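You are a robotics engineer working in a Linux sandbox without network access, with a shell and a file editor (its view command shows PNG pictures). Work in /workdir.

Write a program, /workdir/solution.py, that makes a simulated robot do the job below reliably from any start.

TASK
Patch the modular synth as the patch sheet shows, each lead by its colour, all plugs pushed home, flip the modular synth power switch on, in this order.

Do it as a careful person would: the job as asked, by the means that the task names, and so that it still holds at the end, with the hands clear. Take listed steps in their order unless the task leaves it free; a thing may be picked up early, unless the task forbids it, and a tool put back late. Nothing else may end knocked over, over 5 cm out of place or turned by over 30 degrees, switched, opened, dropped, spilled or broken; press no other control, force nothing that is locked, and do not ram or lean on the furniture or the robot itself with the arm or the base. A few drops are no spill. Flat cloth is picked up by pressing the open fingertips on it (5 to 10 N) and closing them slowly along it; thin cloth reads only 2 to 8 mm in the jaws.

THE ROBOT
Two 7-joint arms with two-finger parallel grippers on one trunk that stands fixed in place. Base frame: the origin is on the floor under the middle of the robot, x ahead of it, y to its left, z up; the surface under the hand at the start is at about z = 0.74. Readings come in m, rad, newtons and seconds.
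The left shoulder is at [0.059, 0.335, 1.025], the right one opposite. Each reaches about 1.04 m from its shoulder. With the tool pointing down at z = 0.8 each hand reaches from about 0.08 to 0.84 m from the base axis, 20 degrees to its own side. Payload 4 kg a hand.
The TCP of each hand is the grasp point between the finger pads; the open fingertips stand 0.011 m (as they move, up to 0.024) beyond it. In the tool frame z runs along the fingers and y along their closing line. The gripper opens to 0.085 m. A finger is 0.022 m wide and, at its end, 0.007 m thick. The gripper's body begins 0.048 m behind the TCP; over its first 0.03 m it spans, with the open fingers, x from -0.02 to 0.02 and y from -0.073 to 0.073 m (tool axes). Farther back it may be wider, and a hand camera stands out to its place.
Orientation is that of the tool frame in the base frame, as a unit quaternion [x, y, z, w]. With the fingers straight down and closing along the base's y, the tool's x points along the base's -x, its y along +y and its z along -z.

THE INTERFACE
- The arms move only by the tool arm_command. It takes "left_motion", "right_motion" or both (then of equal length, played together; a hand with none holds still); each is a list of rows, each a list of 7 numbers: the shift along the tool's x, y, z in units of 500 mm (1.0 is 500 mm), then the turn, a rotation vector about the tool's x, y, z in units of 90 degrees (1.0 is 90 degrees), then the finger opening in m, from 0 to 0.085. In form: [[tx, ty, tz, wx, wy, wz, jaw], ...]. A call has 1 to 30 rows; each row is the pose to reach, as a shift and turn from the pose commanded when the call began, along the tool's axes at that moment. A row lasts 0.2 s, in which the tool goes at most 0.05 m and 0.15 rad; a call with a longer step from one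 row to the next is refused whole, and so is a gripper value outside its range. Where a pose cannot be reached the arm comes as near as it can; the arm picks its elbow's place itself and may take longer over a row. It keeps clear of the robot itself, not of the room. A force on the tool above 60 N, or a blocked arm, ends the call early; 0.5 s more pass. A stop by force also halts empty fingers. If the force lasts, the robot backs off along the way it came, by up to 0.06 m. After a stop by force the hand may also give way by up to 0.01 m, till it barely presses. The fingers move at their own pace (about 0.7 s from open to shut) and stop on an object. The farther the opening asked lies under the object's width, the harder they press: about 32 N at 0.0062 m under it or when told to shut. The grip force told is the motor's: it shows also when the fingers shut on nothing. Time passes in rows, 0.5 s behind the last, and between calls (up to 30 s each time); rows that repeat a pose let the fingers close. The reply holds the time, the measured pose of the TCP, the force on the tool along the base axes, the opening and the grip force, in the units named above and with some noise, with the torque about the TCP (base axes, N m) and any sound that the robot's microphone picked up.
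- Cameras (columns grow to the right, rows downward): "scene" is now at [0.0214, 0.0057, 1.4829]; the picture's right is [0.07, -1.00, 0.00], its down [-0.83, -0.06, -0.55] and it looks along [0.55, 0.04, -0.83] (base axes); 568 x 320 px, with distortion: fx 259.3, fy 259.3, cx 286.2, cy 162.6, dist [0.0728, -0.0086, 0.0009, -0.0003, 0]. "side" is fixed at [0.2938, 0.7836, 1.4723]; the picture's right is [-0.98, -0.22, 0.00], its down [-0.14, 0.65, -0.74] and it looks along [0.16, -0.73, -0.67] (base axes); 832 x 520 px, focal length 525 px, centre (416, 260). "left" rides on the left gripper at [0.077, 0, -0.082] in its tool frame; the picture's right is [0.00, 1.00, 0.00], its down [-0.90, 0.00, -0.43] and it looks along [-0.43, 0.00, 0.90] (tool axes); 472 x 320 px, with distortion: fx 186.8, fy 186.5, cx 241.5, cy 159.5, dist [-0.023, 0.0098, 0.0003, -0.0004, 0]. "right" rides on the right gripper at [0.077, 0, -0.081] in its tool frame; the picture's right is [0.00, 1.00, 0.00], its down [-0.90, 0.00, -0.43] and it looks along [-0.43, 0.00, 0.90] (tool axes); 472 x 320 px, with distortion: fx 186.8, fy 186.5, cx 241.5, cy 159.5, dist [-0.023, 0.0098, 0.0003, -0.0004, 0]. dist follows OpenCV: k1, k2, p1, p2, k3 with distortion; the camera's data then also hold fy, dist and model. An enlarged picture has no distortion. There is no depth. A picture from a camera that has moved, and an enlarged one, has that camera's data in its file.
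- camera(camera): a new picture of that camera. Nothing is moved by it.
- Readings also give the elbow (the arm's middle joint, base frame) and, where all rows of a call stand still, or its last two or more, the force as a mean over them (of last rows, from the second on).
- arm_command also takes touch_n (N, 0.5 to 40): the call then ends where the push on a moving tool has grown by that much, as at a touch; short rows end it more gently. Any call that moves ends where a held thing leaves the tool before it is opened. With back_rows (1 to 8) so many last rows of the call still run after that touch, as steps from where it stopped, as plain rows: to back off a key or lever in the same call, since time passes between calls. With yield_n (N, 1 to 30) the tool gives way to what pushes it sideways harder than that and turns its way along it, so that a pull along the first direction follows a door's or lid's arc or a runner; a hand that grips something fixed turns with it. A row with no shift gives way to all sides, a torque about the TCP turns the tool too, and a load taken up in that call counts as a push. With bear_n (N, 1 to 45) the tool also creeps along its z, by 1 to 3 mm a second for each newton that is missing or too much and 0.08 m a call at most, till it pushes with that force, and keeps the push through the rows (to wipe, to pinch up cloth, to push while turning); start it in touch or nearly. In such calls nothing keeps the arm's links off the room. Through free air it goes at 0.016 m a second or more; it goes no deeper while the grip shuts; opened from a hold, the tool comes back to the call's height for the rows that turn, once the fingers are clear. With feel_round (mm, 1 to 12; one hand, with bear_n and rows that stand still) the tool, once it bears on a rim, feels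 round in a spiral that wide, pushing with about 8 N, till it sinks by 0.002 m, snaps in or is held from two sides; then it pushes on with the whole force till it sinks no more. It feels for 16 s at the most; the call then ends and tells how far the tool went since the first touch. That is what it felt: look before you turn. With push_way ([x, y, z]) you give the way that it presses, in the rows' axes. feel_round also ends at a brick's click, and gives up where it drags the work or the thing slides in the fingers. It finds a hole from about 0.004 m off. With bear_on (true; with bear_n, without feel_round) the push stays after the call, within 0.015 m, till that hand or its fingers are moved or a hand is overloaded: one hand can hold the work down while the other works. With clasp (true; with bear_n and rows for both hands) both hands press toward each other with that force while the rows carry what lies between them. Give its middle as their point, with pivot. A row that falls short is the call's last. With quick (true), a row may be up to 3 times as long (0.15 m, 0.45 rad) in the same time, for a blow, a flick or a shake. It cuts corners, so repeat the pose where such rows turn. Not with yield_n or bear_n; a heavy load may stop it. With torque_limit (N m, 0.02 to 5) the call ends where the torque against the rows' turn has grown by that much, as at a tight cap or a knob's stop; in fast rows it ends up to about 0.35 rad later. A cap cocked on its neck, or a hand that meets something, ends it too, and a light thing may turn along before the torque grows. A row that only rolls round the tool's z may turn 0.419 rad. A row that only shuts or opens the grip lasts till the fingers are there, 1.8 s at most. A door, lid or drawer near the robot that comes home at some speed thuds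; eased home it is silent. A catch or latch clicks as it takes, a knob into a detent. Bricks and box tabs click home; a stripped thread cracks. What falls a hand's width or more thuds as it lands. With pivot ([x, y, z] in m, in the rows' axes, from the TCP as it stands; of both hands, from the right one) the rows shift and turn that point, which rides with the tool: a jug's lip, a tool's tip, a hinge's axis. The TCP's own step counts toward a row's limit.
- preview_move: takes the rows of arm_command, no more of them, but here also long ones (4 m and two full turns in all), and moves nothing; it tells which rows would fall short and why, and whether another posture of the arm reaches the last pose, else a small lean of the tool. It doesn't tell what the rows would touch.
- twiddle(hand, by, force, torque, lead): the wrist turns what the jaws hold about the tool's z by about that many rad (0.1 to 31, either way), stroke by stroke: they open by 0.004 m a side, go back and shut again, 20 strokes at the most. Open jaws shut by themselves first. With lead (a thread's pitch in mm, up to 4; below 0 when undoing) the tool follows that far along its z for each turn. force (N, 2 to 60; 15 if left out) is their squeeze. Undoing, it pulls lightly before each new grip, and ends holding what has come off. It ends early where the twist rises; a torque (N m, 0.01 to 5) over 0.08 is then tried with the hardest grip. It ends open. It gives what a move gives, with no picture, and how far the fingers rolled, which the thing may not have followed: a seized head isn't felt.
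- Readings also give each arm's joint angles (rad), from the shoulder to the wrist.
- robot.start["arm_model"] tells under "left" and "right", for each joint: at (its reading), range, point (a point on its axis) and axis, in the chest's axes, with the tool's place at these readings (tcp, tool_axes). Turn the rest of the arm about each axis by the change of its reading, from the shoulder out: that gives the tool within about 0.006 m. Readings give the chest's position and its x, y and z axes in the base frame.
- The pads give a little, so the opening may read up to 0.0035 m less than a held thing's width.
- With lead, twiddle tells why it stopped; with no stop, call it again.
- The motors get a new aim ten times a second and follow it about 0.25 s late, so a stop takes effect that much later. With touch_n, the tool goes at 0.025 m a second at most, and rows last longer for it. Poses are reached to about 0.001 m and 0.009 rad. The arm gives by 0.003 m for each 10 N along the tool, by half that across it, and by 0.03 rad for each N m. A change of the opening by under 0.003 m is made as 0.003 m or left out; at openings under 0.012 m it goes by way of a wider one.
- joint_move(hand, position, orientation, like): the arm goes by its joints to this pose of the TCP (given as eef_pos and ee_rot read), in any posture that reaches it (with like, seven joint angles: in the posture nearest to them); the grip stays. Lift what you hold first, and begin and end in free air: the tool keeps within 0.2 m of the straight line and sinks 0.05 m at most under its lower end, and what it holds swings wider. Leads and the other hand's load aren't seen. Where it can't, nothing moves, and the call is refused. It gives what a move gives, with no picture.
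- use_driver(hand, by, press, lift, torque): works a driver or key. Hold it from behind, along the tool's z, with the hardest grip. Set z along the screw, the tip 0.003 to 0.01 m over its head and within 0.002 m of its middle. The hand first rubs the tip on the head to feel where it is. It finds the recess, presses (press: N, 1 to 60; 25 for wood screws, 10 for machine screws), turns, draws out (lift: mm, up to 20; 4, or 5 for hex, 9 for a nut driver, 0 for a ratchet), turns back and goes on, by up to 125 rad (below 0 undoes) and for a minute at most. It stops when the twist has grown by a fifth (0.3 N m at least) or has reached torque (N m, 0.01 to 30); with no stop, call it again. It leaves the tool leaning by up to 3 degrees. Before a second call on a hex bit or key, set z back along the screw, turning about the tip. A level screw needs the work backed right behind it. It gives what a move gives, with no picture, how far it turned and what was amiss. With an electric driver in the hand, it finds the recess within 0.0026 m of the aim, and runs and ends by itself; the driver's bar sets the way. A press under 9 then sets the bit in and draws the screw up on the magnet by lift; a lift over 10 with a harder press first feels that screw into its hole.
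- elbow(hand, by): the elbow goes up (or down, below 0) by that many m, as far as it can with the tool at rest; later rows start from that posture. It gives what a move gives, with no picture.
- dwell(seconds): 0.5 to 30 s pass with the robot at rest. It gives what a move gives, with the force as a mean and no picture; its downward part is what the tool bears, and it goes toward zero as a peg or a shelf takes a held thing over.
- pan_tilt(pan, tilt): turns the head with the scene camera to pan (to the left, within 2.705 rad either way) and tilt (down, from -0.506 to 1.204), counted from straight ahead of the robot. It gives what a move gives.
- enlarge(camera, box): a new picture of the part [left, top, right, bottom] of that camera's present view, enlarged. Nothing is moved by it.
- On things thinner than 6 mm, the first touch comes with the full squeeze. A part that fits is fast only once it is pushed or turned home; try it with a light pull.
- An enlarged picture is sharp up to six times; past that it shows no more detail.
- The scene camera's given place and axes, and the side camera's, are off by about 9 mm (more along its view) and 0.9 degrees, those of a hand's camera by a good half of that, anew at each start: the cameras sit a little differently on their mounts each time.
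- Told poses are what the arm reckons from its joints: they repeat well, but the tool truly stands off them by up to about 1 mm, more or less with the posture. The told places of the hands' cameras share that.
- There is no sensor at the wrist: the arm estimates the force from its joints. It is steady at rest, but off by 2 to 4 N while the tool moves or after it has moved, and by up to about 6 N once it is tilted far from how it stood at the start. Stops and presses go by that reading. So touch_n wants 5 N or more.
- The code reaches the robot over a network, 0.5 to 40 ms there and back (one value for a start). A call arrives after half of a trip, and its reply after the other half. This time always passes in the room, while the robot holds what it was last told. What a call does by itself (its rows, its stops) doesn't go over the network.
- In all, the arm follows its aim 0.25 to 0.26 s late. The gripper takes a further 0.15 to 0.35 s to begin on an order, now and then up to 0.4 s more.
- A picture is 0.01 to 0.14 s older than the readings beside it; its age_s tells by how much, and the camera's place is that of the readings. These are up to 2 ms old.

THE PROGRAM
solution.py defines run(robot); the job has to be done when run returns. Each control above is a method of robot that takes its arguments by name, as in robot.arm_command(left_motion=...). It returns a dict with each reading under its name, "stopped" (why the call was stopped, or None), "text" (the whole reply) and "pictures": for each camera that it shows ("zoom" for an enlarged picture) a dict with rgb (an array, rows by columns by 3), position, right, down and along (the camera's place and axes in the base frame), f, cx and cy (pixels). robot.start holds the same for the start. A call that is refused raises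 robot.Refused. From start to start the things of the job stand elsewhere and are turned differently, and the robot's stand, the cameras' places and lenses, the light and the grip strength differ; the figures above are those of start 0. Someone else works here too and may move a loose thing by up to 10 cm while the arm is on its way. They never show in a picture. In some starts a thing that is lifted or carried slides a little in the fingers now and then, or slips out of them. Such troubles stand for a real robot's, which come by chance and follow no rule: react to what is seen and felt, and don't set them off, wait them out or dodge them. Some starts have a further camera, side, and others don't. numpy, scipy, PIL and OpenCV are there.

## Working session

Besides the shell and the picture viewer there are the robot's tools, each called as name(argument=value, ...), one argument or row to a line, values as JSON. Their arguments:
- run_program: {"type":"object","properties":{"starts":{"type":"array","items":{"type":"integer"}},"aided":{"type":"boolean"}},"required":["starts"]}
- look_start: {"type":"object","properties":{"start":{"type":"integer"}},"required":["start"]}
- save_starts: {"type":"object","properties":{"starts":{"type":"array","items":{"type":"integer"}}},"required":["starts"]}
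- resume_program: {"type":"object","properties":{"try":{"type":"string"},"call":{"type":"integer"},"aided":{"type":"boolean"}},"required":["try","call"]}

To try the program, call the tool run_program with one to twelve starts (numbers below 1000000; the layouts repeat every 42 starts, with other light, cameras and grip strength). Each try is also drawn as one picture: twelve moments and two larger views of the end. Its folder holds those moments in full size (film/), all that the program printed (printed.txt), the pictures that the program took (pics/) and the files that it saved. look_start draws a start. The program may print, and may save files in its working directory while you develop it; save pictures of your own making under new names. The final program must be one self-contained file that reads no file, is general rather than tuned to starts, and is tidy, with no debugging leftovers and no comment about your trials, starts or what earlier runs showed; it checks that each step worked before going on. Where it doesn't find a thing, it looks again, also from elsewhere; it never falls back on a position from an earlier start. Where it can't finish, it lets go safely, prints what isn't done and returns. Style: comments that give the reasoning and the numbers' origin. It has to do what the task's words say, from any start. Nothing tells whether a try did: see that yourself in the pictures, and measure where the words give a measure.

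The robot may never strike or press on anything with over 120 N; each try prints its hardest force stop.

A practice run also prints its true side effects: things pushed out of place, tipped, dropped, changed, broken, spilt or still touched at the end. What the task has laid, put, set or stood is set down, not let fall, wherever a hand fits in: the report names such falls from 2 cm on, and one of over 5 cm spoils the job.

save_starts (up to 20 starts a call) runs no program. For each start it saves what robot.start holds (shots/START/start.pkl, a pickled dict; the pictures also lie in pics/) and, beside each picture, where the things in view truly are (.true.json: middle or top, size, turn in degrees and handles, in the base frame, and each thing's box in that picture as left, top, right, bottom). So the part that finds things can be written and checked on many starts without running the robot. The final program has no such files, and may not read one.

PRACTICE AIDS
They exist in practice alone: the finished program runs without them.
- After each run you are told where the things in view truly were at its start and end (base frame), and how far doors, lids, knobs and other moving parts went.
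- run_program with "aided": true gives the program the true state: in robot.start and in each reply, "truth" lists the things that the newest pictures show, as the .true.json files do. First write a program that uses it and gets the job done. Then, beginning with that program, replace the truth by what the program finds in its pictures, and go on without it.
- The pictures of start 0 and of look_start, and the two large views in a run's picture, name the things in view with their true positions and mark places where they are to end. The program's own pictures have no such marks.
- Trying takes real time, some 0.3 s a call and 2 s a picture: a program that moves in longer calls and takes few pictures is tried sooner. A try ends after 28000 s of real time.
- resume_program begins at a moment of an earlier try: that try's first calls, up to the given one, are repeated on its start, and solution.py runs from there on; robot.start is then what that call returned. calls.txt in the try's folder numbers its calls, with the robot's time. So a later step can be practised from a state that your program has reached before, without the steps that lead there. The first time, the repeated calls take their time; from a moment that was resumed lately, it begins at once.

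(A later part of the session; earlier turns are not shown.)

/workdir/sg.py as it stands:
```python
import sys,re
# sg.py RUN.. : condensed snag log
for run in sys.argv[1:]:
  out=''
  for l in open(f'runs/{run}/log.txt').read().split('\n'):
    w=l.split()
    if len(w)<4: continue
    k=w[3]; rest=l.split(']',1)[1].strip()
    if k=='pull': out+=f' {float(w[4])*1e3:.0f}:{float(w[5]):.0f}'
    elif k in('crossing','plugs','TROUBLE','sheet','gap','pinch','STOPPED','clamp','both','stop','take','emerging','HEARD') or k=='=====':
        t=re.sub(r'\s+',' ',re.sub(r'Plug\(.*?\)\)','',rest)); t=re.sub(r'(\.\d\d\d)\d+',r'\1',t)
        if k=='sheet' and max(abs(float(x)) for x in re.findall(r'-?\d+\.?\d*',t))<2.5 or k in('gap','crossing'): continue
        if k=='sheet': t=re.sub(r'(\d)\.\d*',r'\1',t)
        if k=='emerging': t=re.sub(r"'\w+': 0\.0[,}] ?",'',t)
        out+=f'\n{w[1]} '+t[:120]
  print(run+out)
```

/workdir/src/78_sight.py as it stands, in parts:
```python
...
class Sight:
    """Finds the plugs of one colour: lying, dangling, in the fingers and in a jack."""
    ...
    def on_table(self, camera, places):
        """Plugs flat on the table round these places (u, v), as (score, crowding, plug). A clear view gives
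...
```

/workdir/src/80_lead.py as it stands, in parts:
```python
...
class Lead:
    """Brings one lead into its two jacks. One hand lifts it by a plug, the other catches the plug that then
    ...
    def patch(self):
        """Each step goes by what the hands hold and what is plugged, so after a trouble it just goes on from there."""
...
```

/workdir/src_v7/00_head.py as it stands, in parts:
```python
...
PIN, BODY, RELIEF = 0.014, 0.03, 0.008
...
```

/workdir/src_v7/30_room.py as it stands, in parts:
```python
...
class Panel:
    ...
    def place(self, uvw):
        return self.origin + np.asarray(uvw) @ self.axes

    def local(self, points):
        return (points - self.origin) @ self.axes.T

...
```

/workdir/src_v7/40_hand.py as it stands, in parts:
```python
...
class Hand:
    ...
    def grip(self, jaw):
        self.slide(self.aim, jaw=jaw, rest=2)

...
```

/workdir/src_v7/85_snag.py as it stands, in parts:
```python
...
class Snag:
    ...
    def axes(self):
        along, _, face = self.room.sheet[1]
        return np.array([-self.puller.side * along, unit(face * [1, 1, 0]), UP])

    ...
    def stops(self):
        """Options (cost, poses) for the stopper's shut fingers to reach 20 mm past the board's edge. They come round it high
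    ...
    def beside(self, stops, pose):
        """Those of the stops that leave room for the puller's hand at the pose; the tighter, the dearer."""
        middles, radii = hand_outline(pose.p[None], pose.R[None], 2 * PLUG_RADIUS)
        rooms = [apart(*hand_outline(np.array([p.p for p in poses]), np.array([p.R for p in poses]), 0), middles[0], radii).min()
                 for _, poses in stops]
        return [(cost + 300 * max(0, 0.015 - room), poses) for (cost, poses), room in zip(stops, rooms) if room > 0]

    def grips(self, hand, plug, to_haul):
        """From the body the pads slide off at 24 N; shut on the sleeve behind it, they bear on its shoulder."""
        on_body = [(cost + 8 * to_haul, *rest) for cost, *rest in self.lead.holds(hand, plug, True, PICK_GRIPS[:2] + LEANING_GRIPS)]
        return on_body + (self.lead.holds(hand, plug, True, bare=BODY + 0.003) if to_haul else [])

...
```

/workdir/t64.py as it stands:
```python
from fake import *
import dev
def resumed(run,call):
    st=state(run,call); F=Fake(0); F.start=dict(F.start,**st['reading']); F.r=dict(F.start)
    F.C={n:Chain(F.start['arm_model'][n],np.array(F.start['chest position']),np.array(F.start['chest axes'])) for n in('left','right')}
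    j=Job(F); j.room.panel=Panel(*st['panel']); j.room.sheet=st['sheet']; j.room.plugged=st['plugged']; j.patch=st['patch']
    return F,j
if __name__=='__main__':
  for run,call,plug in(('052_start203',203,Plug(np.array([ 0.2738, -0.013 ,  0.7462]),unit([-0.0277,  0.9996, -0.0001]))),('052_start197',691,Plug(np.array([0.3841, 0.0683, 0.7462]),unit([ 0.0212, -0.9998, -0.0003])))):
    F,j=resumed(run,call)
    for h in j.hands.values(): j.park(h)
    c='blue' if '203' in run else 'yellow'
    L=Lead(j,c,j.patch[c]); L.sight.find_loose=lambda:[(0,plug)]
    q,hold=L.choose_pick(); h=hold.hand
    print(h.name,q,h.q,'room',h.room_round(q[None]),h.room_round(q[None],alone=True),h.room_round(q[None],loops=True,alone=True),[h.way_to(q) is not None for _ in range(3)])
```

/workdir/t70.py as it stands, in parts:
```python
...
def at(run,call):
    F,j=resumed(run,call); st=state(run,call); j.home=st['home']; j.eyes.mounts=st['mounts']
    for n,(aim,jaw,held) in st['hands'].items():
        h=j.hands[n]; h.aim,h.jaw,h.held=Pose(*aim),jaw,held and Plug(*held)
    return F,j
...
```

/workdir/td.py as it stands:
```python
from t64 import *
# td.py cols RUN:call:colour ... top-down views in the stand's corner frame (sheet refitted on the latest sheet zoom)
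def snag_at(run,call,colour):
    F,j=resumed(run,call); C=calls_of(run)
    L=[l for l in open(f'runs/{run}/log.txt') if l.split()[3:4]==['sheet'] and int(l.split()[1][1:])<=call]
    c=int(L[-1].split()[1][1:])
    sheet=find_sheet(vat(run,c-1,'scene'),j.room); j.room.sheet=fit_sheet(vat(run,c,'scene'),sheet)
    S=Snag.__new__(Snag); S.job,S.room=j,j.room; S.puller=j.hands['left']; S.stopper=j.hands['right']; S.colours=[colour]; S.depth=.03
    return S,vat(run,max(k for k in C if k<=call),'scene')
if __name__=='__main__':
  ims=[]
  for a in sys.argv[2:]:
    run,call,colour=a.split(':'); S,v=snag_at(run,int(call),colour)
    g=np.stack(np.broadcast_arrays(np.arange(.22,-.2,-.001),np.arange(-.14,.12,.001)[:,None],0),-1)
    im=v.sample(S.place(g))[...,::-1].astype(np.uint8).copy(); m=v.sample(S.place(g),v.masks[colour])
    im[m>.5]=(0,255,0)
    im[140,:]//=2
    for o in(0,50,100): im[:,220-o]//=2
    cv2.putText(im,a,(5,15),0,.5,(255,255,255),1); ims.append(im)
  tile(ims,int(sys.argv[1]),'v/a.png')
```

```bash
cd /workdir && export OMP_NUM_THREADS=1 && cat t66.py | head -50; cat > t73.py <<'E'
from t70 import *
from td import snag_at
def setup(run,call,colour,depth):
    F,j=at(run,call); S,v=snag_at(run,call,colour); j.room.sheet=S.room.sheet; j.room.berth=0
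    S.job,S.room=j,j.room; S.puller,S.stopper=j.hands['left'],j.hands['right']; S.depth=depth; S.lead=Lead(j,colour,j.patch[colour])
    j.eyes.zoom=lambda *a:v
    P=[]
    for _,_,p in Sight(j,colour).on_table('scene',[j.room.panel.local(S.place([0.05,-.02,0]))[:2]]): P.append(p)
    P.sort(key=lambda p:S.local(p.foot)[1]); return F,j,S,P
if __name__=='__main__':
  for a in (('056_start3',75,'pink',.032),('056_start23',139,'pink',.088)):
    F,j,S,P=setup(*a); print(a,'corner',S.place([0,0,0]).round(3),S.axes[0].round(2))
    for p in P:
        G=S.grips(S.puller,p,True); print(' plug',S.local(p.at(-BODY)).round(3),(p.axis@S.axes.T).round(2),len(G))
        for c,come,h in sorted(G,key=lambda g:g[0])[:12]: print('    ',round(c,1),(come[1].R[:,2]@S.axes.T).round(2),(come[1].R[:,0]@S.axes.T).round(2),h.skew,h.grip.foot.round(3),round(min((s[0] for s in S.beside(S.stops(),come[1])),default=99),1))
E
python t73.py
```

```text
from fake import *
import dev,time
G=Snag.free.__globals__
# layout: (run, apparent depth, outer rear (out,front), outer angle, inner rear, inner angle)
D={3:('040_start3',.036,(.04,-.035),-15,(-.255,.04),165),8:('040_start8',.015,(.15,-.09),-28,(-.11,.05),150),19:('040_start19',.04,(.17,-.135),-35,(-.08,.025),148),
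   23:('025_start23',.086,(.10,-.075),-15,(-.16,.035),160),38:('040_start38',.048,(.04,-.025),-10,(-.255,.055),168)}
def setup(s):
    run,d,o,oa,i,ia=D[s]
    st=state(run,60) if s not in(19,23) else state(run,98 if s==19 else 999)
    F=Fake(s); j=Job(F); j.room.panel=Panel(*st['panel']); foot,axes=st['sheet']; foot=foot.copy(); foot[2]=j.room.table+.005; j.room.sheet=(foot,axes)
    j.clear_hands(); j.patch={'pink':[(4,2),(5,0)]}
    Snag.entering=lambda s,c:[] if getattr(s,'done',0) else ['pink']
    S=Snag(j); S.depth=d; S.lead=Lead(j,'pink',j.patch['pink'])
    def mk(r,a):
        ax=np.array([np.cos(np.radians(a)),np.sin(np.radians(a)),0])@S.axes
        return Plug(S.place([*r,.0036])+BODY*ax,ax)
    S.P=[mk(o,oa),mk(i,ia)]; S.done=False
    return F,j,S
def take(self,posture,hold,least=0,clear=0):
    hand=hold.hand; hand.fly(posture,True); hand.slide(pose_for(hold.plug,hold.grip,hold.ahead,hold.skew)); hand.grip(.011); hand.held=hold.grip
    S.k=[p is hold.plug for p in S.P].index(True)
Lead.take=take
_leave=Snag.leave
def leave(self,hand):
    if hand.held is not None:
        p=hand.held.to_room(hand.pose); S.P[S.k]=Plug(np.r_[p.foot[:2],S.P[0].foot[2]],unit(p.axis*[1,1,0]))
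        o=S.P[1-S.k]; over=S.tail(S.P[0])+S.tail(S.P[1])-CABLE
        if over>0: S.P[1-S.k]=Plug(o.foot-over*o.axis,o.axis)
    else: S.done=True
    _leave(self,hand)
Snag.leave=leave
def haul(self,hand,way,done):
    t=0
    while not done(t,0): hand.nudge(.012*way); t+=.012
    hand.nudge(-.015*way)
Snag.haul=haul
Snag.plugs=lambda s:s.P
Snag.emerging=lambda s,c:[] if getattr(s,'done',0) else ['pink']
def lines(s,plugs):
    out,front,_=s.axes; L=[]; ys=[s.local(p.at(-BODY))[1] for p in plugs]
    for skew,x in itertools.product((0,.25,.5,.65,.8),np.arange(CLAMP,.11,.01)):
        away,m=np.cos(skew)*out+np.sin(skew)*front,s.place([x,0,0]); ac=np.cos(skew)*front-np.sin(skew)*out
        if min((p.at(-BODY)-m)@away for p in plugs)>.012: L.append((skew,away,m+np.array([[min(ys)-.012],[max(ys)+.012]])/np.cos(skew)*ac))
    return L
Snag.lines_across=lines
Sight.crowding=lambda *a:0
Hand.check_hold=lambda s:None
_g=Hand.gap; Hand.gap=property(lambda s:.008 if getattr(s,"jaw",1)==0 and s.held is None else _g.fget(s))
Survey.follow_sheet=Survey.follow_synth=lambda s:None
G['log']=lambda *a:print('  ',*[np.round(x,3) if isinstance(x,(float,np.ndarray)) else (np.round(x.foot,3),np.round(x.axis,2)) if isinstance(x,Plug) else x for x in a]) if a[0] in('take','stop','clamp','TROUBLE','pinch','plugs') else None
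('056_start3', 75, 'pink', 0.032) corner [0.817 0.212 0.743] [ 0.14  0.99 -0.  ]
 plug [ 0.028 -0.045  0.003] [ 0.89 -0.45  0.  ] 2
     14 [-0.13 -0.26 -0.96] [ 0.89 -0.45  0.  ] 0 [0.019 0.    0.02 ] 99
     15 [-0.13 -0.26 -0.96] [-0.89  0.45 -0.  ] 0 [-0.019  0.     0.02 ] 99
 plug [0.127 0.012 0.003] [ 0.84 -0.54  0.  ] 31
     0 [ 0.64 -0.41 -0.64] [ 0.54 -0.35  0.77] 0 [0.023 0.    0.058] 99
     0 [ 0.36 -0.23 -0.91] [ 0.76 -0.49  0.42] 0 [0.039 0.    0.043] 99
     1 [ 0.36 -0.23 -0.91] [-0.76  0.49 -0.42] 0 [-0.039  0.     0.043] 99
     3.5 [ 0.74 -0.21 -0.64] [ 0.62 -0.17  0.77] -0.3 [0.023 0.    0.058] 99
     3.5 [ 0.49 -0.59 -0.64] [ 0.41 -0.49  0.77] 0.3 [0.023 0.    0.058] 99
     3.5 [ 0.41 -0.11 -0.91] [ 0.87 -0.24  0.42] -0.3 [0.039 0.    0.043] 99
     3.5 [ 0.27 -0.32 -0.91] [ 0.58 -0.69  0.42] 0.3 [0.039 0.    0.043] 9.7
     4.5 [ 0.41 -0.11 -0.91] [-0.87  0.24 -0.42] -0.3 [-0.039  0.     0.043] 99
     4.5 [ 0.27 -0.32 -0.91] [-0.58  0.69 -0.42] 0.3 [-0.039  0.     0.043] 99
     4.8 [ 0.33 -0.69 -0.64] [ 0.28 -0.58  0.77] 0.55 [0.023 0.    0.058] 99
     4.8 [ 0.18 -0.38 -0.91] [ 0.39 -0.82  0.42] 0.55 [0.039 0.    0.043] 99
     5.8 [ 0.18 -0.38 -0.91] [-0.39  0.82 -0.42] 0.55 [-0.039  0.     0.043] 99
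('056_start23', 139, 'pink', 0.088) corner [0.724 0.158 0.742] [-0.2   0.98 -0.  ]
 plug [ 0.042 -0.077  0.003] [ 0.86 -0.51 -0.  ] 10
     6.8 [-0.15 -0.25 -0.96] [ 0.86 -0.51 -0.  ] 0 [0.044 0.    0.02 ] 99
     7.8 [-0.15 -0.25 -0.96] [-0.86  0.51  0.  ] 0 [-0.044  0.     0.02 ] 99
     12.8 [-0.42 -0.01 -0.91] [ 0.91  0.01 -0.42] -0.55 [0.016 0.    0.017] 0.3
     13.5 [-0.77 -0.01 -0.64] [ 0.64  0.01 -0.77] -0.55 [0.013 0.    0.015] 0.3
     13.8 [-0.77 -0.01 -0.64] [-0.64 -0.01  0.77] -0.55 [-0.013  0.     0.015] 0.3
     14 [-0.15 -0.25 -0.96] [ 0.86 -0.51 -0.  ] 0 [0.019 0.    0.02 ] 2.4
     14 [-0.5  -0.01 -0.87] [ 0.72 -0.57 -0.4 ] 0 [0.016 0.    0.017] 0.3
     14.1 [-0.42 -0.01 -0.91] [-0.91 -0.01  0.42] -0.55 [-0.016  0.     0.017] 0.3
     15 [-0.15 -0.25 -0.96] [-0.86  0.51  0.  ] 0 [-0.019  0.     0.02 ] 99
     15 [-0.5  -0.01 -0.87] [-0.72  0.57  0.4 ] 0 [-0.016  0.     0.017] 0.3
 plug [ 0.04  -0.001  0.003] [0.97 0.26 0.  ] 42
     0 [ 0.  0. -1.] [0.97 0.26 0.  ] 0 [0.044 0.    0.02 ] 99
     1 [ 0.  0. -1.] [-0.97 -0.26 -0.  ] 0 [-0.044  0.     0.02 ] 99
     3.7 [ 0.  0. -1.] [ 1.   -0.04  0.  ] 0.3 [0.044 0.    0.02 ] 99
     4.3 [ 0.  0. -1.] [0.85 0.53 0.  ] -0.3 [0.044 0.    0.02 ] 99
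     4.7 [ 0.  0. -1.] [-1.    0.04 -0.  ] 0.3 [-0.044  0.     0.02 ] 99
     6 [ 0.08 -0.29 -0.96] [0.97 0.26 0.  ] 0 [0.044 0.    0.02 ] 99
     7 [ 0.08 -0.29 -0.96] [-0.97 -0.26 -0.  ] 0 [-0.044  0.     0.02 ] 99
     8 [ 0.  0. -1.] [0.97 0.26 0.  ] 0 [0.019 0.    0.02 ] 99
     8 [-0.41 -0.11 -0.91] [ 0.88  0.23 -0.42] 0 [0.016 0.    0.017] 8.0
     8.8 [-0.74 -0.2  -0.64] [ 0.62  0.17 -0.77] 0 [0.013 0.    0.015] 2.5
     9 [ 0.  0. -1.] [-0.97 -0.26 -0.  ] 0 [-0.019  0.     0.02 ] 99
     9 [-0.41 -0.11 -0.91] [-0.88 -0.23  0.42] 0 [-0.016  0.     0.017] 8.8
```

```bash
cd /workdir && export OMP_NUM_THREADS=1 && python sg.py 056_start11 | head -12 | cut -c1-200; grep "gap\|crowding\|touch" runs/054_start38/log.txt | head -8; python td.py 4 056_start11:45:pink 056_start11:90:pink 056_start11:130:pink 056_start35:44:pink 056_start8:138:pink 056_start8:190:pink 056_start19:227:pink 056_start19:285:pink
```

```text
056_start11
c43 emerging {'purple': 1.0, 'pink': 0.6}
c46 plugs ['purple'] [0.027 0.001 0.002] [-0.262 0.077 0.002] 0.005 0.034 0.269
c47 take left 4.219 [-0. -0.000 -1. ] 0 0.022 [-0.053 0.419 -0.906]
c76 plugs ['purple'] [ 0.059 -0.011 0.002] [0.126 0.033 0.002] 0.005 0.065 0.141
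c76 take left 13.222 [ 0. 0.000 -1. ] 0 0.022 [-0.06 -0.418 -0.906]
c95 stop 3.116 [ 0.888 0.179 -0.422] 12:1 24:1 36:1 48:2 60:1 72:-0 84:1 95:3 108:-1 120:0
c136 emerging {
c136 ===== green
c146 emerging {
c147 emerging {
c234 HEARD : snap
[99s c56 f0] touch [-0.0004 -0.     -0.0032] True [0.5 0.6 2.5]
[101s c58 f0] gap 0.0115 40.1
[144s c83 f0] touch [ 0.0002  0.0004 -0.0035] False [-3.6 -0.6  5.2]
[147s c85 f0] gap 0.0111 40.3
[224s c140 f0] touch [-0.0003  0.0002 -0.0033] True [-1.5 -0.8  2.2]
[226s c142 f0] gap 0.0111 40.0
```

View /workdir/v/a.png

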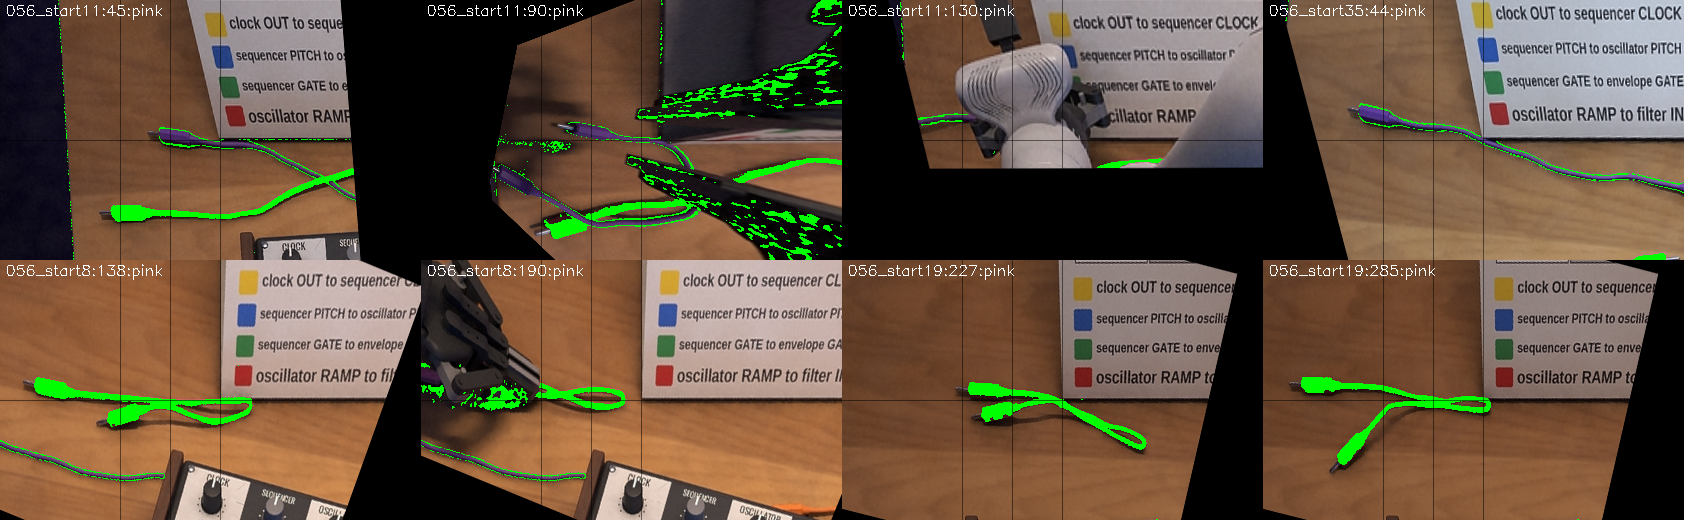

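```bash
cd /workdir && wc -l src/*.py && cat src/85_snag.py
```

```text
    54 src/00_head.py
    56 src/05_dev.py
    57 src/10_math.py
    79 src/20_kin.py
   163 src/30_room.py
   214 src/40_hand.py
   216 src/50_view.py
    75 src/55_sheet.py
   211 src/60_plug.py
    65 src/70_eyes.py
   131 src/72_survey.py
    66 src/75_grips.py
   155 src/78_sight.py
   464 src/80_lead.py
   348 src/85_snag.py
   191 src/90_job.py
  2545 total
# ---------------------------------------------------------------- a lead under the sheet's stand

CLAMP = 0.045           # how far out from the stand's corner a hand finds room beside the one that stops the stand
LAID = 0.135            # as far out as a plug's rear is laid, since the table may end a hand's length from the stand
MOST_PULL = 34          # N across the fingers; at some 36 N a wrist gives way
LEANING_GRIPS = ((90, False), (90, True), (115, False), (115, True), (140, False), (140, True))


class Snag:
    """The sheet's stand may be set down on a lead, which is then pinched in the seam between its board and its base
    plate with 10 to 30 N of friction, while the stand itself slides at 2 N and would be tipped over by lifting the lead.
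    Pulled by one end, the cable only runs through as through an eyelet. So both strands are laid out past the corner
    and clamped together, and the bight is drawn along the seam and out, while the other hand stops the board's edge.
    Spots are counted from that corner, at a lying cable's height: out along the seam, to the front, and up."""

    def __init__(self, job):
        self.job, self.room = job, job.room
        self.lead, self.depth = None, 0.0       # the cable crosses the seam so far inside the corner
        for self.puller in job.hands.values():
            self.stopper = self.puller.other
            self.colours = self.entering(self.emerging(job.patch))
            if self.colours:
                break

    @property
    def axes(self):
        along, _, face = self.room.sheet[1]
        return np.array([-self.puller.side * along, unit(face * [1, 1, 0]), UP])

    def place(self, spots):
        return self.room.sheet[0] + (np.asarray(spots) + [SHEET[0] / 2, 0, -0.003]) @ self.axes

    def local(self, points):
        return (points - self.place([0, 0, 0])) @ self.axes.T

    def tail(self, plug):
        """The cable it takes from the crossing to a plug; it leaves the plug straight for a finger's width."""
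        return norm(plug.at(-BODY - 2 * PAD) - self.place([-self.depth, 0, 0])) + 2 * PAD

    # -- seeing it

    def strip(self, colours, out, front):
        """Each colour's mask on the table over these ranges, by rows along the longer one."""
        spots = np.stack(np.broadcast_arrays(np.arange(*out, 0.001)[:, None], np.arange(*front, 0.001), 0), -1)
        spots = self.place(spots if len(spots) < spots.shape[1] else spots.transpose(1, 0, 2))
        view = self.job.eyes.zoom("scene", spots.reshape(-1, 3))
        return {colour: view.sample(spots, view.masks[colour]) for colour in colours}

    def emerging(self, colours):
        """Those of the colours that come out from behind the corner."""
        strips = self.strip(colours, (0.012, 0.022), (-0.1, 0.004))
        log("emerging", {c: round(float(m.max(1).mean()), 2) for c, m in strips.items()})
        return [colour for colour, mask in strips.items() if mask.max(1).mean() > 0.6]

    def entering(self, colours):
        """Those that go in under the board's front. A thin cable's blurred edges pass for the neighbouring
        colour too; its plugs will settle that."""
        strips = self.strip(colours, (-0.2, 0.005), (0.002, 0.007)) if colours else {}
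        strips = {colour: mask for colour, mask in strips.items() if mask.max(1).mean() > 0.6}
        if strips:
            # Further out, a strand that arches up may seem to touch the board as well.
            mask = np.max(list(strips.values()), 0)[:, ::-1]
            runs, share = ndimage.label(mask.max(0) > 0.7 * mask.max())[0], mask.mean(0)
            innermost = runs[(share > 0.7 * share.max()) & (runs > 0)].max(initial=1)
            self.depth = max(0.001 * (runs == innermost).argmax() - 0.005, 0.005)
            log("crossing", list(strips), self.depth)
        return list(strips)

    def still_caught(self):
        return self.entering(self.colours) or self.emerging(self.colours)

    def plugs(self):
        """The outer plug, which lies further back, and the inner one. Near the board they may show only to the hand's camera."""
        hand, found = self.puller, {colour: [] for colour in self.colours}
        for camera, near in itertools.product(("scene", hand.name), self.place([(0.08, -0.02, 0), (-0.14, 0.04, 0)])):
            if camera != "scene":
                hand.fly_to([self.job.eyes.facing(hand, near, attitude(-hand.side * np.radians(turn), np.radians(tilt)), 0.3)
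                             for turn in (20, 0, 40) for tilt in (45, 60, 30)])
            for colour, plugs in found.items():
                for _, _, plug in Sight(self.job, colour).on_table(camera, [self.room.panel.local(near)[:2]]):
                    if len(plugs) < 2 and all(norm(plug.foot - other.foot) > 0.01 for other in plugs):
                        plugs.append(plug)
                plugs.sort(key=lambda plug: self.local(plug.foot)[1])
                if len(plugs) == 2 and (len(found) == 1 or self.local(plugs[0].foot)[1] < 0):
                    self.colours, self.lead = [colour], Lead(self.job, colour, self.job.patch[colour])
                    return plugs
        raise Trouble("a plug of the lead under the stand is not to be seen")

    def lines_across(self, plugs):
        """Lines across both strands, short of their plugs, as (skew, the way out at right angles to it, ends)."""
        (out, front, _), along, lines = self.axes, np.arange(-0.12, 0.12, 0.001), []
        view = self.job.eyes.zoom("scene", lattice(self.place([0.06, 0, 0]), (0.12, 0.08, 0), 0.02))
        for skew, x in itertools.product((0, 0.25, 0.5, 0.65, 0.8), np.arange(CLAMP, 0.11, 0.01)):
            away, middle = np.cos(skew) * out + np.sin(skew) * front, self.place([x, 0, 0])
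            line = middle + along[:, None] * (np.cos(skew) * front - np.sin(skew) * out)
            cable = ndimage.binary_opening(view.sample(line[None], view.masks[self.colours[0]])[0] > 0.5, [1, 1, 1])
            if (ndimage.label(cable)[1] > 1 or cable.sum() > 7) and min((plug.at(-BODY) - middle) @ away for plug in plugs) > 0.012:
                lines.append((skew, away, line[cable][[0, -1]]))
        return lines

    # -- planning

    def stops(self):
        """Options (cost, poses) for the stopper's shut fingers to reach 20 mm past the board's edge. They come round it high
        and wide, where there is room, and end low: there they stand near the line of the pull and the stand does not swing round."""
        (out, front, _), up, options = self.axes, self.room.sheet[1][1], []
        for turn, tilt in itertools.product((0, 15, 30, 45), (45, 55, 35, 65)):
            axes = attitude(np.arctan2(front[1], front[0]) + self.puller.side * np.radians(turn), -np.radians(tilt))
            pose = Pose(self.place([0.015, 0, 0]) + 0.036 * up - (fingertip(0) - 0.02) * axes[:, 2], axes)
            wide = shifted(pose, 0.02 * up + 0.012 * out)
            near = shifted(wide, -0.04 * axes[:, 2])
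            poses = [shifted(near, 0.05 * (front - out) + 0.04 * UP), near, wide, shifted(pose, 0.02 * up), pose]
            planned = self.stopper.plan(poses[:3], alone_from=0, skip="sheet")
            if planned and len(self.stopper.chain.postures(pose)):
                options.append((turn / 6 + 0.3 * planned[0], poses))
        return options

    def beside(self, stops, pose):
        """Those of the stops that leave room for the puller's hand at the pose; the tighter, the dearer."""
        middles, radii = hand_outline(pose.p[None], pose.R[None], 2 * PLUG_RADIUS)
        rooms = [apart(*hand_outline(np.array([p.p for p in poses]), np.array([p.R for p in poses]), 0), middles[0], radii).min()
                 for _, poses in stops]
        return [(cost + 300 * max(0, 0.015 - room), poses) for (cost, poses), room in zip(stops, rooms) if room > 0]

    def grips(self, hand, plug, to_haul):
        """From the body the pads slide off at 24 N; shut on the sleeve behind it, they bear on its shoulder."""
        on_body = [(cost + 8 * to_haul, *rest) for cost, *rest in self.lead.holds(hand, plug, True, PICK_GRIPS[:2] + LEANING_GRIPS)]
        return on_body + (self.lead.holds(hand, plug, True, bare=BODY + 0.003) if to_haul else [])

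    def round_crossing(self, angle, length, roll, rise=0.0):
        """(plug, the fingers' way at it) for a plug just over the table, or risen, that points away from the crossing
        at that angle from the way out towards the front, with so much cable. With roll the tool leans towards the robot."""
        out, front, _ = self.axes
        way, rise = np.cos(angle) * out + np.sin(angle) * front, rise * abs(np.sin(angle))
        root = self.place([-self.depth, 0, 0.006 + 0.012 * roll]) + (length - 2 * PAD) * (np.cos(rise) * way + np.sin(rise) * UP)
        ahead = -np.cos(roll) * UP - np.sin(roll) * front
        axis = unit(way - ahead * (way @ ahead))
        return Plug(root + (2 * PAD + BODY) * axis, axis), ahead

    def swings(self, plug, end):
        """Options (cost, course) to take the plug round the crossing to the angle end, over the synth if that is in the way.
        The cable keeps 8 mm of slack, so as not to drag the stand."""
        x, y, _ = self.local(plug.at(-BODY / 2))
        angles = np.linspace(np.arctan2(y, x + self.depth), end, 5)[1:]
        length = self.tail(plug) - 0.008
        lengths = np.linspace(length, min(length, self.depth + LAID), 5)[1:]
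        options = []
        for roll, rise in itertools.product((0, 0.3, 0.55), (0.3, 0.8, 1.2)):
            course = [self.round_crossing(angle, length, roll, rise) for angle, length in zip(angles, lengths)]
            bodies = np.array([on_way.at(np.linspace(-BODY, PIN, FINGER_BALLS)[:, None]) for on_way, _ in course])
            options.append((2 * roll + rise + 300 * max(0, 0.008 - self.room.clearance(bodies, PLUG_RADIUS).min()), course))
        return options

    # -- doing it

    def take_along(self, hand, options, lightly=False):
        """Do the best of the options (cost, poses to the plug, Hold, four poses with it, and the haul's end, which is
        only planned for). Tells whether there was one. Taken lightly, a cable alongside stays under the fingertips."""
        planned = hand.best_plan([(cost, come + [shifted(come[1], 0.012 * UP)] + poses, hold) for cost, come, hold, poses in options
                                  if len(hand.chain.postures(poses[-1]))], alone_from=0, skip="sheet")
        if planned:
            _, postures, (_, poses, hold) = planned
            log("take", hand.name, planned[0], *hold[2:], poses[-1].R[:, 2])
            self.lead.take(postures[0], hold, EMPTY, 0.005 if lightly else 0.0015)
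            hand.nudge(0.012 * UP)
            for pose in poses[3:7]:
                hand.slide(pose, step=0.012)
        return bool(planned)

    def leave(self, hand):
        hand.held = None
        hand.grip(JAW_NARROW + 0.008)
        hand.nudge(-0.02 * hand.aim.R[:, 2], step=0.01)
        self.job.withdraw(hand)

    def haul(self, hand, way, done):
        """In steps of 12 mm till done(travel, pull); near the most that a wrist bears, in small ones that let
        the cable creep. Then take the load off."""
        start, unloaded, other_start, pull = hand.pose.p, hand.force, hand.other.pose.p, 0
        for _ in range(60):
            moved = hand.nudge(np.clip(0.002 * (MOST_PULL - pull), 0, 0.012) * way, step=0.004, rest=2 if pull < MOST_PULL - 6 else 8)
            travel, pull = (hand.pose.p - start - hand.other.pose.p + other_start) @ way, (unloaded - hand.force) @ way
            log("pull", travel, round(pull, 1), hand.gap, hand.other.force @ self.axes.T)
            if done(travel, pull) or not moved:
                break
        self.job.eyes.zoom("scene", lattice(self.place([0, 0, 0]), (0.1, 0.25, 0.02), 0.02))  #DEV
        self.job.eyes.look(hand.other.name)  #DEV
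        self.job.survey.zoom_on_sheet("scene", self.room.sheet)  #DEV
        hand.nudge(-0.0015 * max(pull, 0) * way)        # the two arms give 1.5 mm a newton

    def haul_out(self, done):
        """The puller hauls along the seam, a little backwards to stay clear of it, while the other hand stops the board."""
        hand = self.stopper
        self.job.survey.follow_sheet()
        planned = hand.best_plan([(cost, poses[:3], poses) for cost, poses in self.beside(self.stops(), self.puller.pose)],
                                 1, alone_from=1, skip="sheet")
        if not planned:
            raise Trouble("the stand cannot be stopped")
        poses = planned[2][2]
        log("stop", planned[2][0], poses[-1].R[:, 2])
        hand.fly(planned[1][0])
        hand.grip(0)
        for pose in poses[1:]:
            hand.slide(pose, step=0.012)
        checkpoint(self.job, "stopped")  #DEV
        try:
            self.haul(self.puller, unit([1, -0.04, 0]) @ self.axes, done)
        finally:
            for pose in poses[-2::-1]:
                hand.slide(pose, step=0.015)
            self.job.withdraw(hand)
            self.job.park(hand)

    def lay(self, plug, front):
        """Out past the corner, with its rear so far to the front."""
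        angle = np.arcsin(np.clip(front / min(self.tail(plug), self.depth + LAID), -0.6, 0.6))
        options = [(cost + more, come, hold, [pose_for(on_way, hold.grip, ahead) for on_way, ahead in course])
                   for (cost, come, hold), (more, course) in itertools.product(self.grips(self.puller, plug, False), self.swings(plug, angle))]
        crowding = self.lead.sight.crowding(self.job.eyes.zoom("scene", plug.surroundings(0.05)), plug)
        log("crowding", crowding)
        if not self.take_along(self.puller, options, crowding > 0.14):
            raise Trouble("the lead under the stand cannot be reached")
        self.leave(self.puller)

    def lengthen_outer(self, plug, by):
        hand, stops, options = self.puller, self.stops(), []
        for (cost, come, hold), (more, course) in itertools.product(self.grips(hand, plug, True), self.swings(plug, -0.08)[::3]):
            poses = [pose_for(on_way, hold.grip, ahead) for on_way, ahead in course]
            more += min((stop[0] for stop in self.beside(stops, poses[-1])), default=np.inf)
            if more < np.inf:
                options.append((cost + more, come, hold, poses + [shifted(poses[-1], (by + 0.03) * self.axes[0])]))
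        if not self.take_along(hand, options):
            return self.lay(plug, 0.035)    # pointing more to the front, it can be taken with the tool leaning away from the stopper
        self.haul_out(lambda travel, pull: travel > by + 0.015)     # the slack and the stop's play come first
        self.leave(hand)

    def lengthen_inner(self, plug, by):
        """The hands trade parts: one pinches the board by its edge, 20 mm deep, the other draws cable through to the front."""
        hand, pincher, options = self.stopper, self.puller, []
        for (cost, come, hold), angle in itertools.product(self.grips(hand, plug, True), np.radians((135, 150))):
            course = [self.round_crossing(angle, self.tail(plug) + more, 0.3, 0.1) for more in (-0.008,) * 4 + (by + 0.02,)]
            options.append((cost + 4 * angle, come, hold, [pose_for(on_way, hold.grip, ahead) for on_way, ahead in course]))
        if not self.take_along(hand, options):
            raise Trouble("the lead under the stand cannot be reached")
        self.job.survey.follow_sheet()
        _, up, face = self.room.sheet[1]
        options = []
        for skew, tilt, side in itertools.product((0, 0.07, 0.14, 0.21), np.radians((35, 20, 50)), (1, -1)):
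            # Askew the arm reaches further, and the stand turns a little in the fingers.
            ahead = -np.cos(tilt) * self.axes[0] - np.sin(tilt) * up
            axes = rotation(pincher.side * skew * UP) @ frame(ahead, side * np.cross(face, ahead))
            pose = Pose(self.place([-0.02, 0, 0]) + 0.045 * up - fingertip(0) * axes[:, 2], axes)
            options.append((len(options) / 2, [shifted(pose, -0.07 * axes[:, 2]), shifted(pose, -0.04 * axes[:, 2])], pose))
        planned = pincher.best_plan(options, skip="sheet")
        if not planned:
            raise Trouble("the stand cannot be held")
        _, postures, (_, come, pose) = planned
        pincher.fly(postures[0])
        pincher.grip(0.036)
        pincher.slide(pose, step=0.015)
        pincher.grip(0)
        log("pinch", pincher.gap, pincher.force, pose.R[:, 2])
        try:
            if pincher.gap > EMPTY:
                self.haul(hand, unit(hand.held.to_room(hand.pose).axis * [1, 1, 0]), lambda travel, pull: travel > by + 0.008)
        finally:
            pincher.grip(0.036)
            pincher.slide(come[0])
        self.leave(hand)

    def draw_out(self, plugs):
        """The tool leans outwards, away from the stopper; where it cannot reach so, also towards the robot.
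        Tells whether the strands lay so that it could be tried."""
        hand, (out, front, _), stops, options = self.puller, self.axes, self.stops(), []
        for (skew, away, ends), lean, side in itertools.product(self.lines_across(plugs), (0.9, 0.7, 1.05), (1, -1)):
            spare = (JAW_WIDE - norm(ends[1] - ends[0])) / 2
            # A strand that arches over the table seems to lie further back than it does.
            middle = ends.mean(0) + np.clip(spare - 0.005, 0, 0.005) * unit(ends[1] - ends[0]) - 0.002 * UP
            axes = frame(-np.cos(lean) * UP - np.sin(lean) * away, side * UP)
            pose = Pose(middle - axes @ [-side * PAD, 0, fingertip(JAW_WIDE)], axes)       # by the fingertips' lowest edge
            onto_seam = -(0.004 + self.local(middle)[1]) * front
            cost = min((stop[0] for stop in self.beside(stops, shifted(pose, onto_seam))), default=np.inf)
            if spare > 0.004 and cost < np.inf:
                poses = [shifted(pose, 0.08 * UP), shifted(pose, 0.008 * UP), shifted(pose, 0.008 * UP + onto_seam + (self.depth + 0.06) * out)]
                options.append((cost + 6 * skew + 300 * max(0, 0.015 - spare), poses, pose, onto_seam))
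        hand.grip(JAW_WIDE)
        planned = hand.best_plan([option for option in options if len(hand.chain.postures(option[1][-1]))], skip="sheet")
        if not planned:
            return False
        _, postures, (_, poses, pose, onto_seam) = planned
        log("clamp", planned[0], self.local(pose.p), pose.R[:, 2])
        hand.fly(postures[0], other_idle=True)
        hand.slide(poses[1])
        self.job.eyes.look(hand.name)  #DEV
        hand.slide(shifted(pose, -0.008 * UP), touch_n=6)
        hand.nudge(0.0012 * UP)
        for narrower in np.r_[JAW_WIDE - 0.012:0.018:-0.012, 0]:     # back off as the closing fingertips come forward
            hand.nudge((fingertip(hand.jaw) - fingertip(narrower)) * pose.R[:, 2], jaw=narrower, rest=2)
        log("both", hand.gap, hand.force)
        self.job.eyes.look(hand.name)  #DEV
        if hand.gap < EMPTY:
            raise Trouble("the fingers missed the strands")
        hand.nudge(0.001 * UP + onto_seam, step=0.008)
        start = hand.aim
        self.haul_out(lambda travel, pull: travel > self.depth + (0.04 if pull < 6 else 0.09))
        self.job.survey.follow_sheet()
        # Back from the table's end, and once it is free, clear of the stand.
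        aside = np.zeros(3) if self.still_caught() else 0.03 * front + 0.006 * UP
        hand.nudge(aside, step=0.01)
        hand.slide(shifted(start, aside), step=0.012)
        self.leave(hand)
        return True

    def step(self):
        outer, inner = self.plugs()
        log("plugs", self.colours, self.local(outer.at(-BODY)), self.local(inner.at(-BODY)), self.depth, self.tail(outer), self.tail(inner))
        (_, outer_front, _), (inner_out, inner_front, _) = (self.local(plug.at(-BODY)) for plug in (outer, inner))
        enough = min(self.depth + CLAMP + 0.035, CABLE / 2)     # for a strand to be clamped short of its plug
        beside_outer, beside_inner = max(outer_front + 0.025, 0.01), min(inner_front - 0.025, -0.01)
        if inner_out < CLAMP:
            if self.tail(inner) < enough - 0.01:
                return self.lengthen_inner(inner, enough + 0.01 - self.tail(inner))
            return self.lay(inner, beside_outer)
        # Turned outwards, the inner strand crosses the seam squarely and runs through at half the force.
        spare = min(CABLE - enough - 0.01, self.depth + LAID + 0.02) - self.tail(outer)
        if spare > 0.025:
            return self.lengthen_outer(outer, spare)
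        if not self.draw_out((outer, inner)):
            self.lay(*((inner, beside_outer) if inner_front - beside_outer > beside_inner - outer_front - 0.01 else (outer, beside_inner)))

    def free(self):
        """Each step goes by where the plugs are seen to lie; up to five do it. Tells whether the lead came free."""
        for _ in range(9):
            if not self.colours:
                break
            self.room.berth = 0
            checkpoint(self.job, "snag")  #DEV
            if not self.job.attempt(self.step):
                for hand in self.job.hands.values():
                    hand.held = None
                self.job.collect_hands()
            self.job.clear_hands()
            self.room.berth = SHEET_BERTH
            self.job.survey.follow_sheet()
            self.colours = self.still_caught()
        return not self.colours
```

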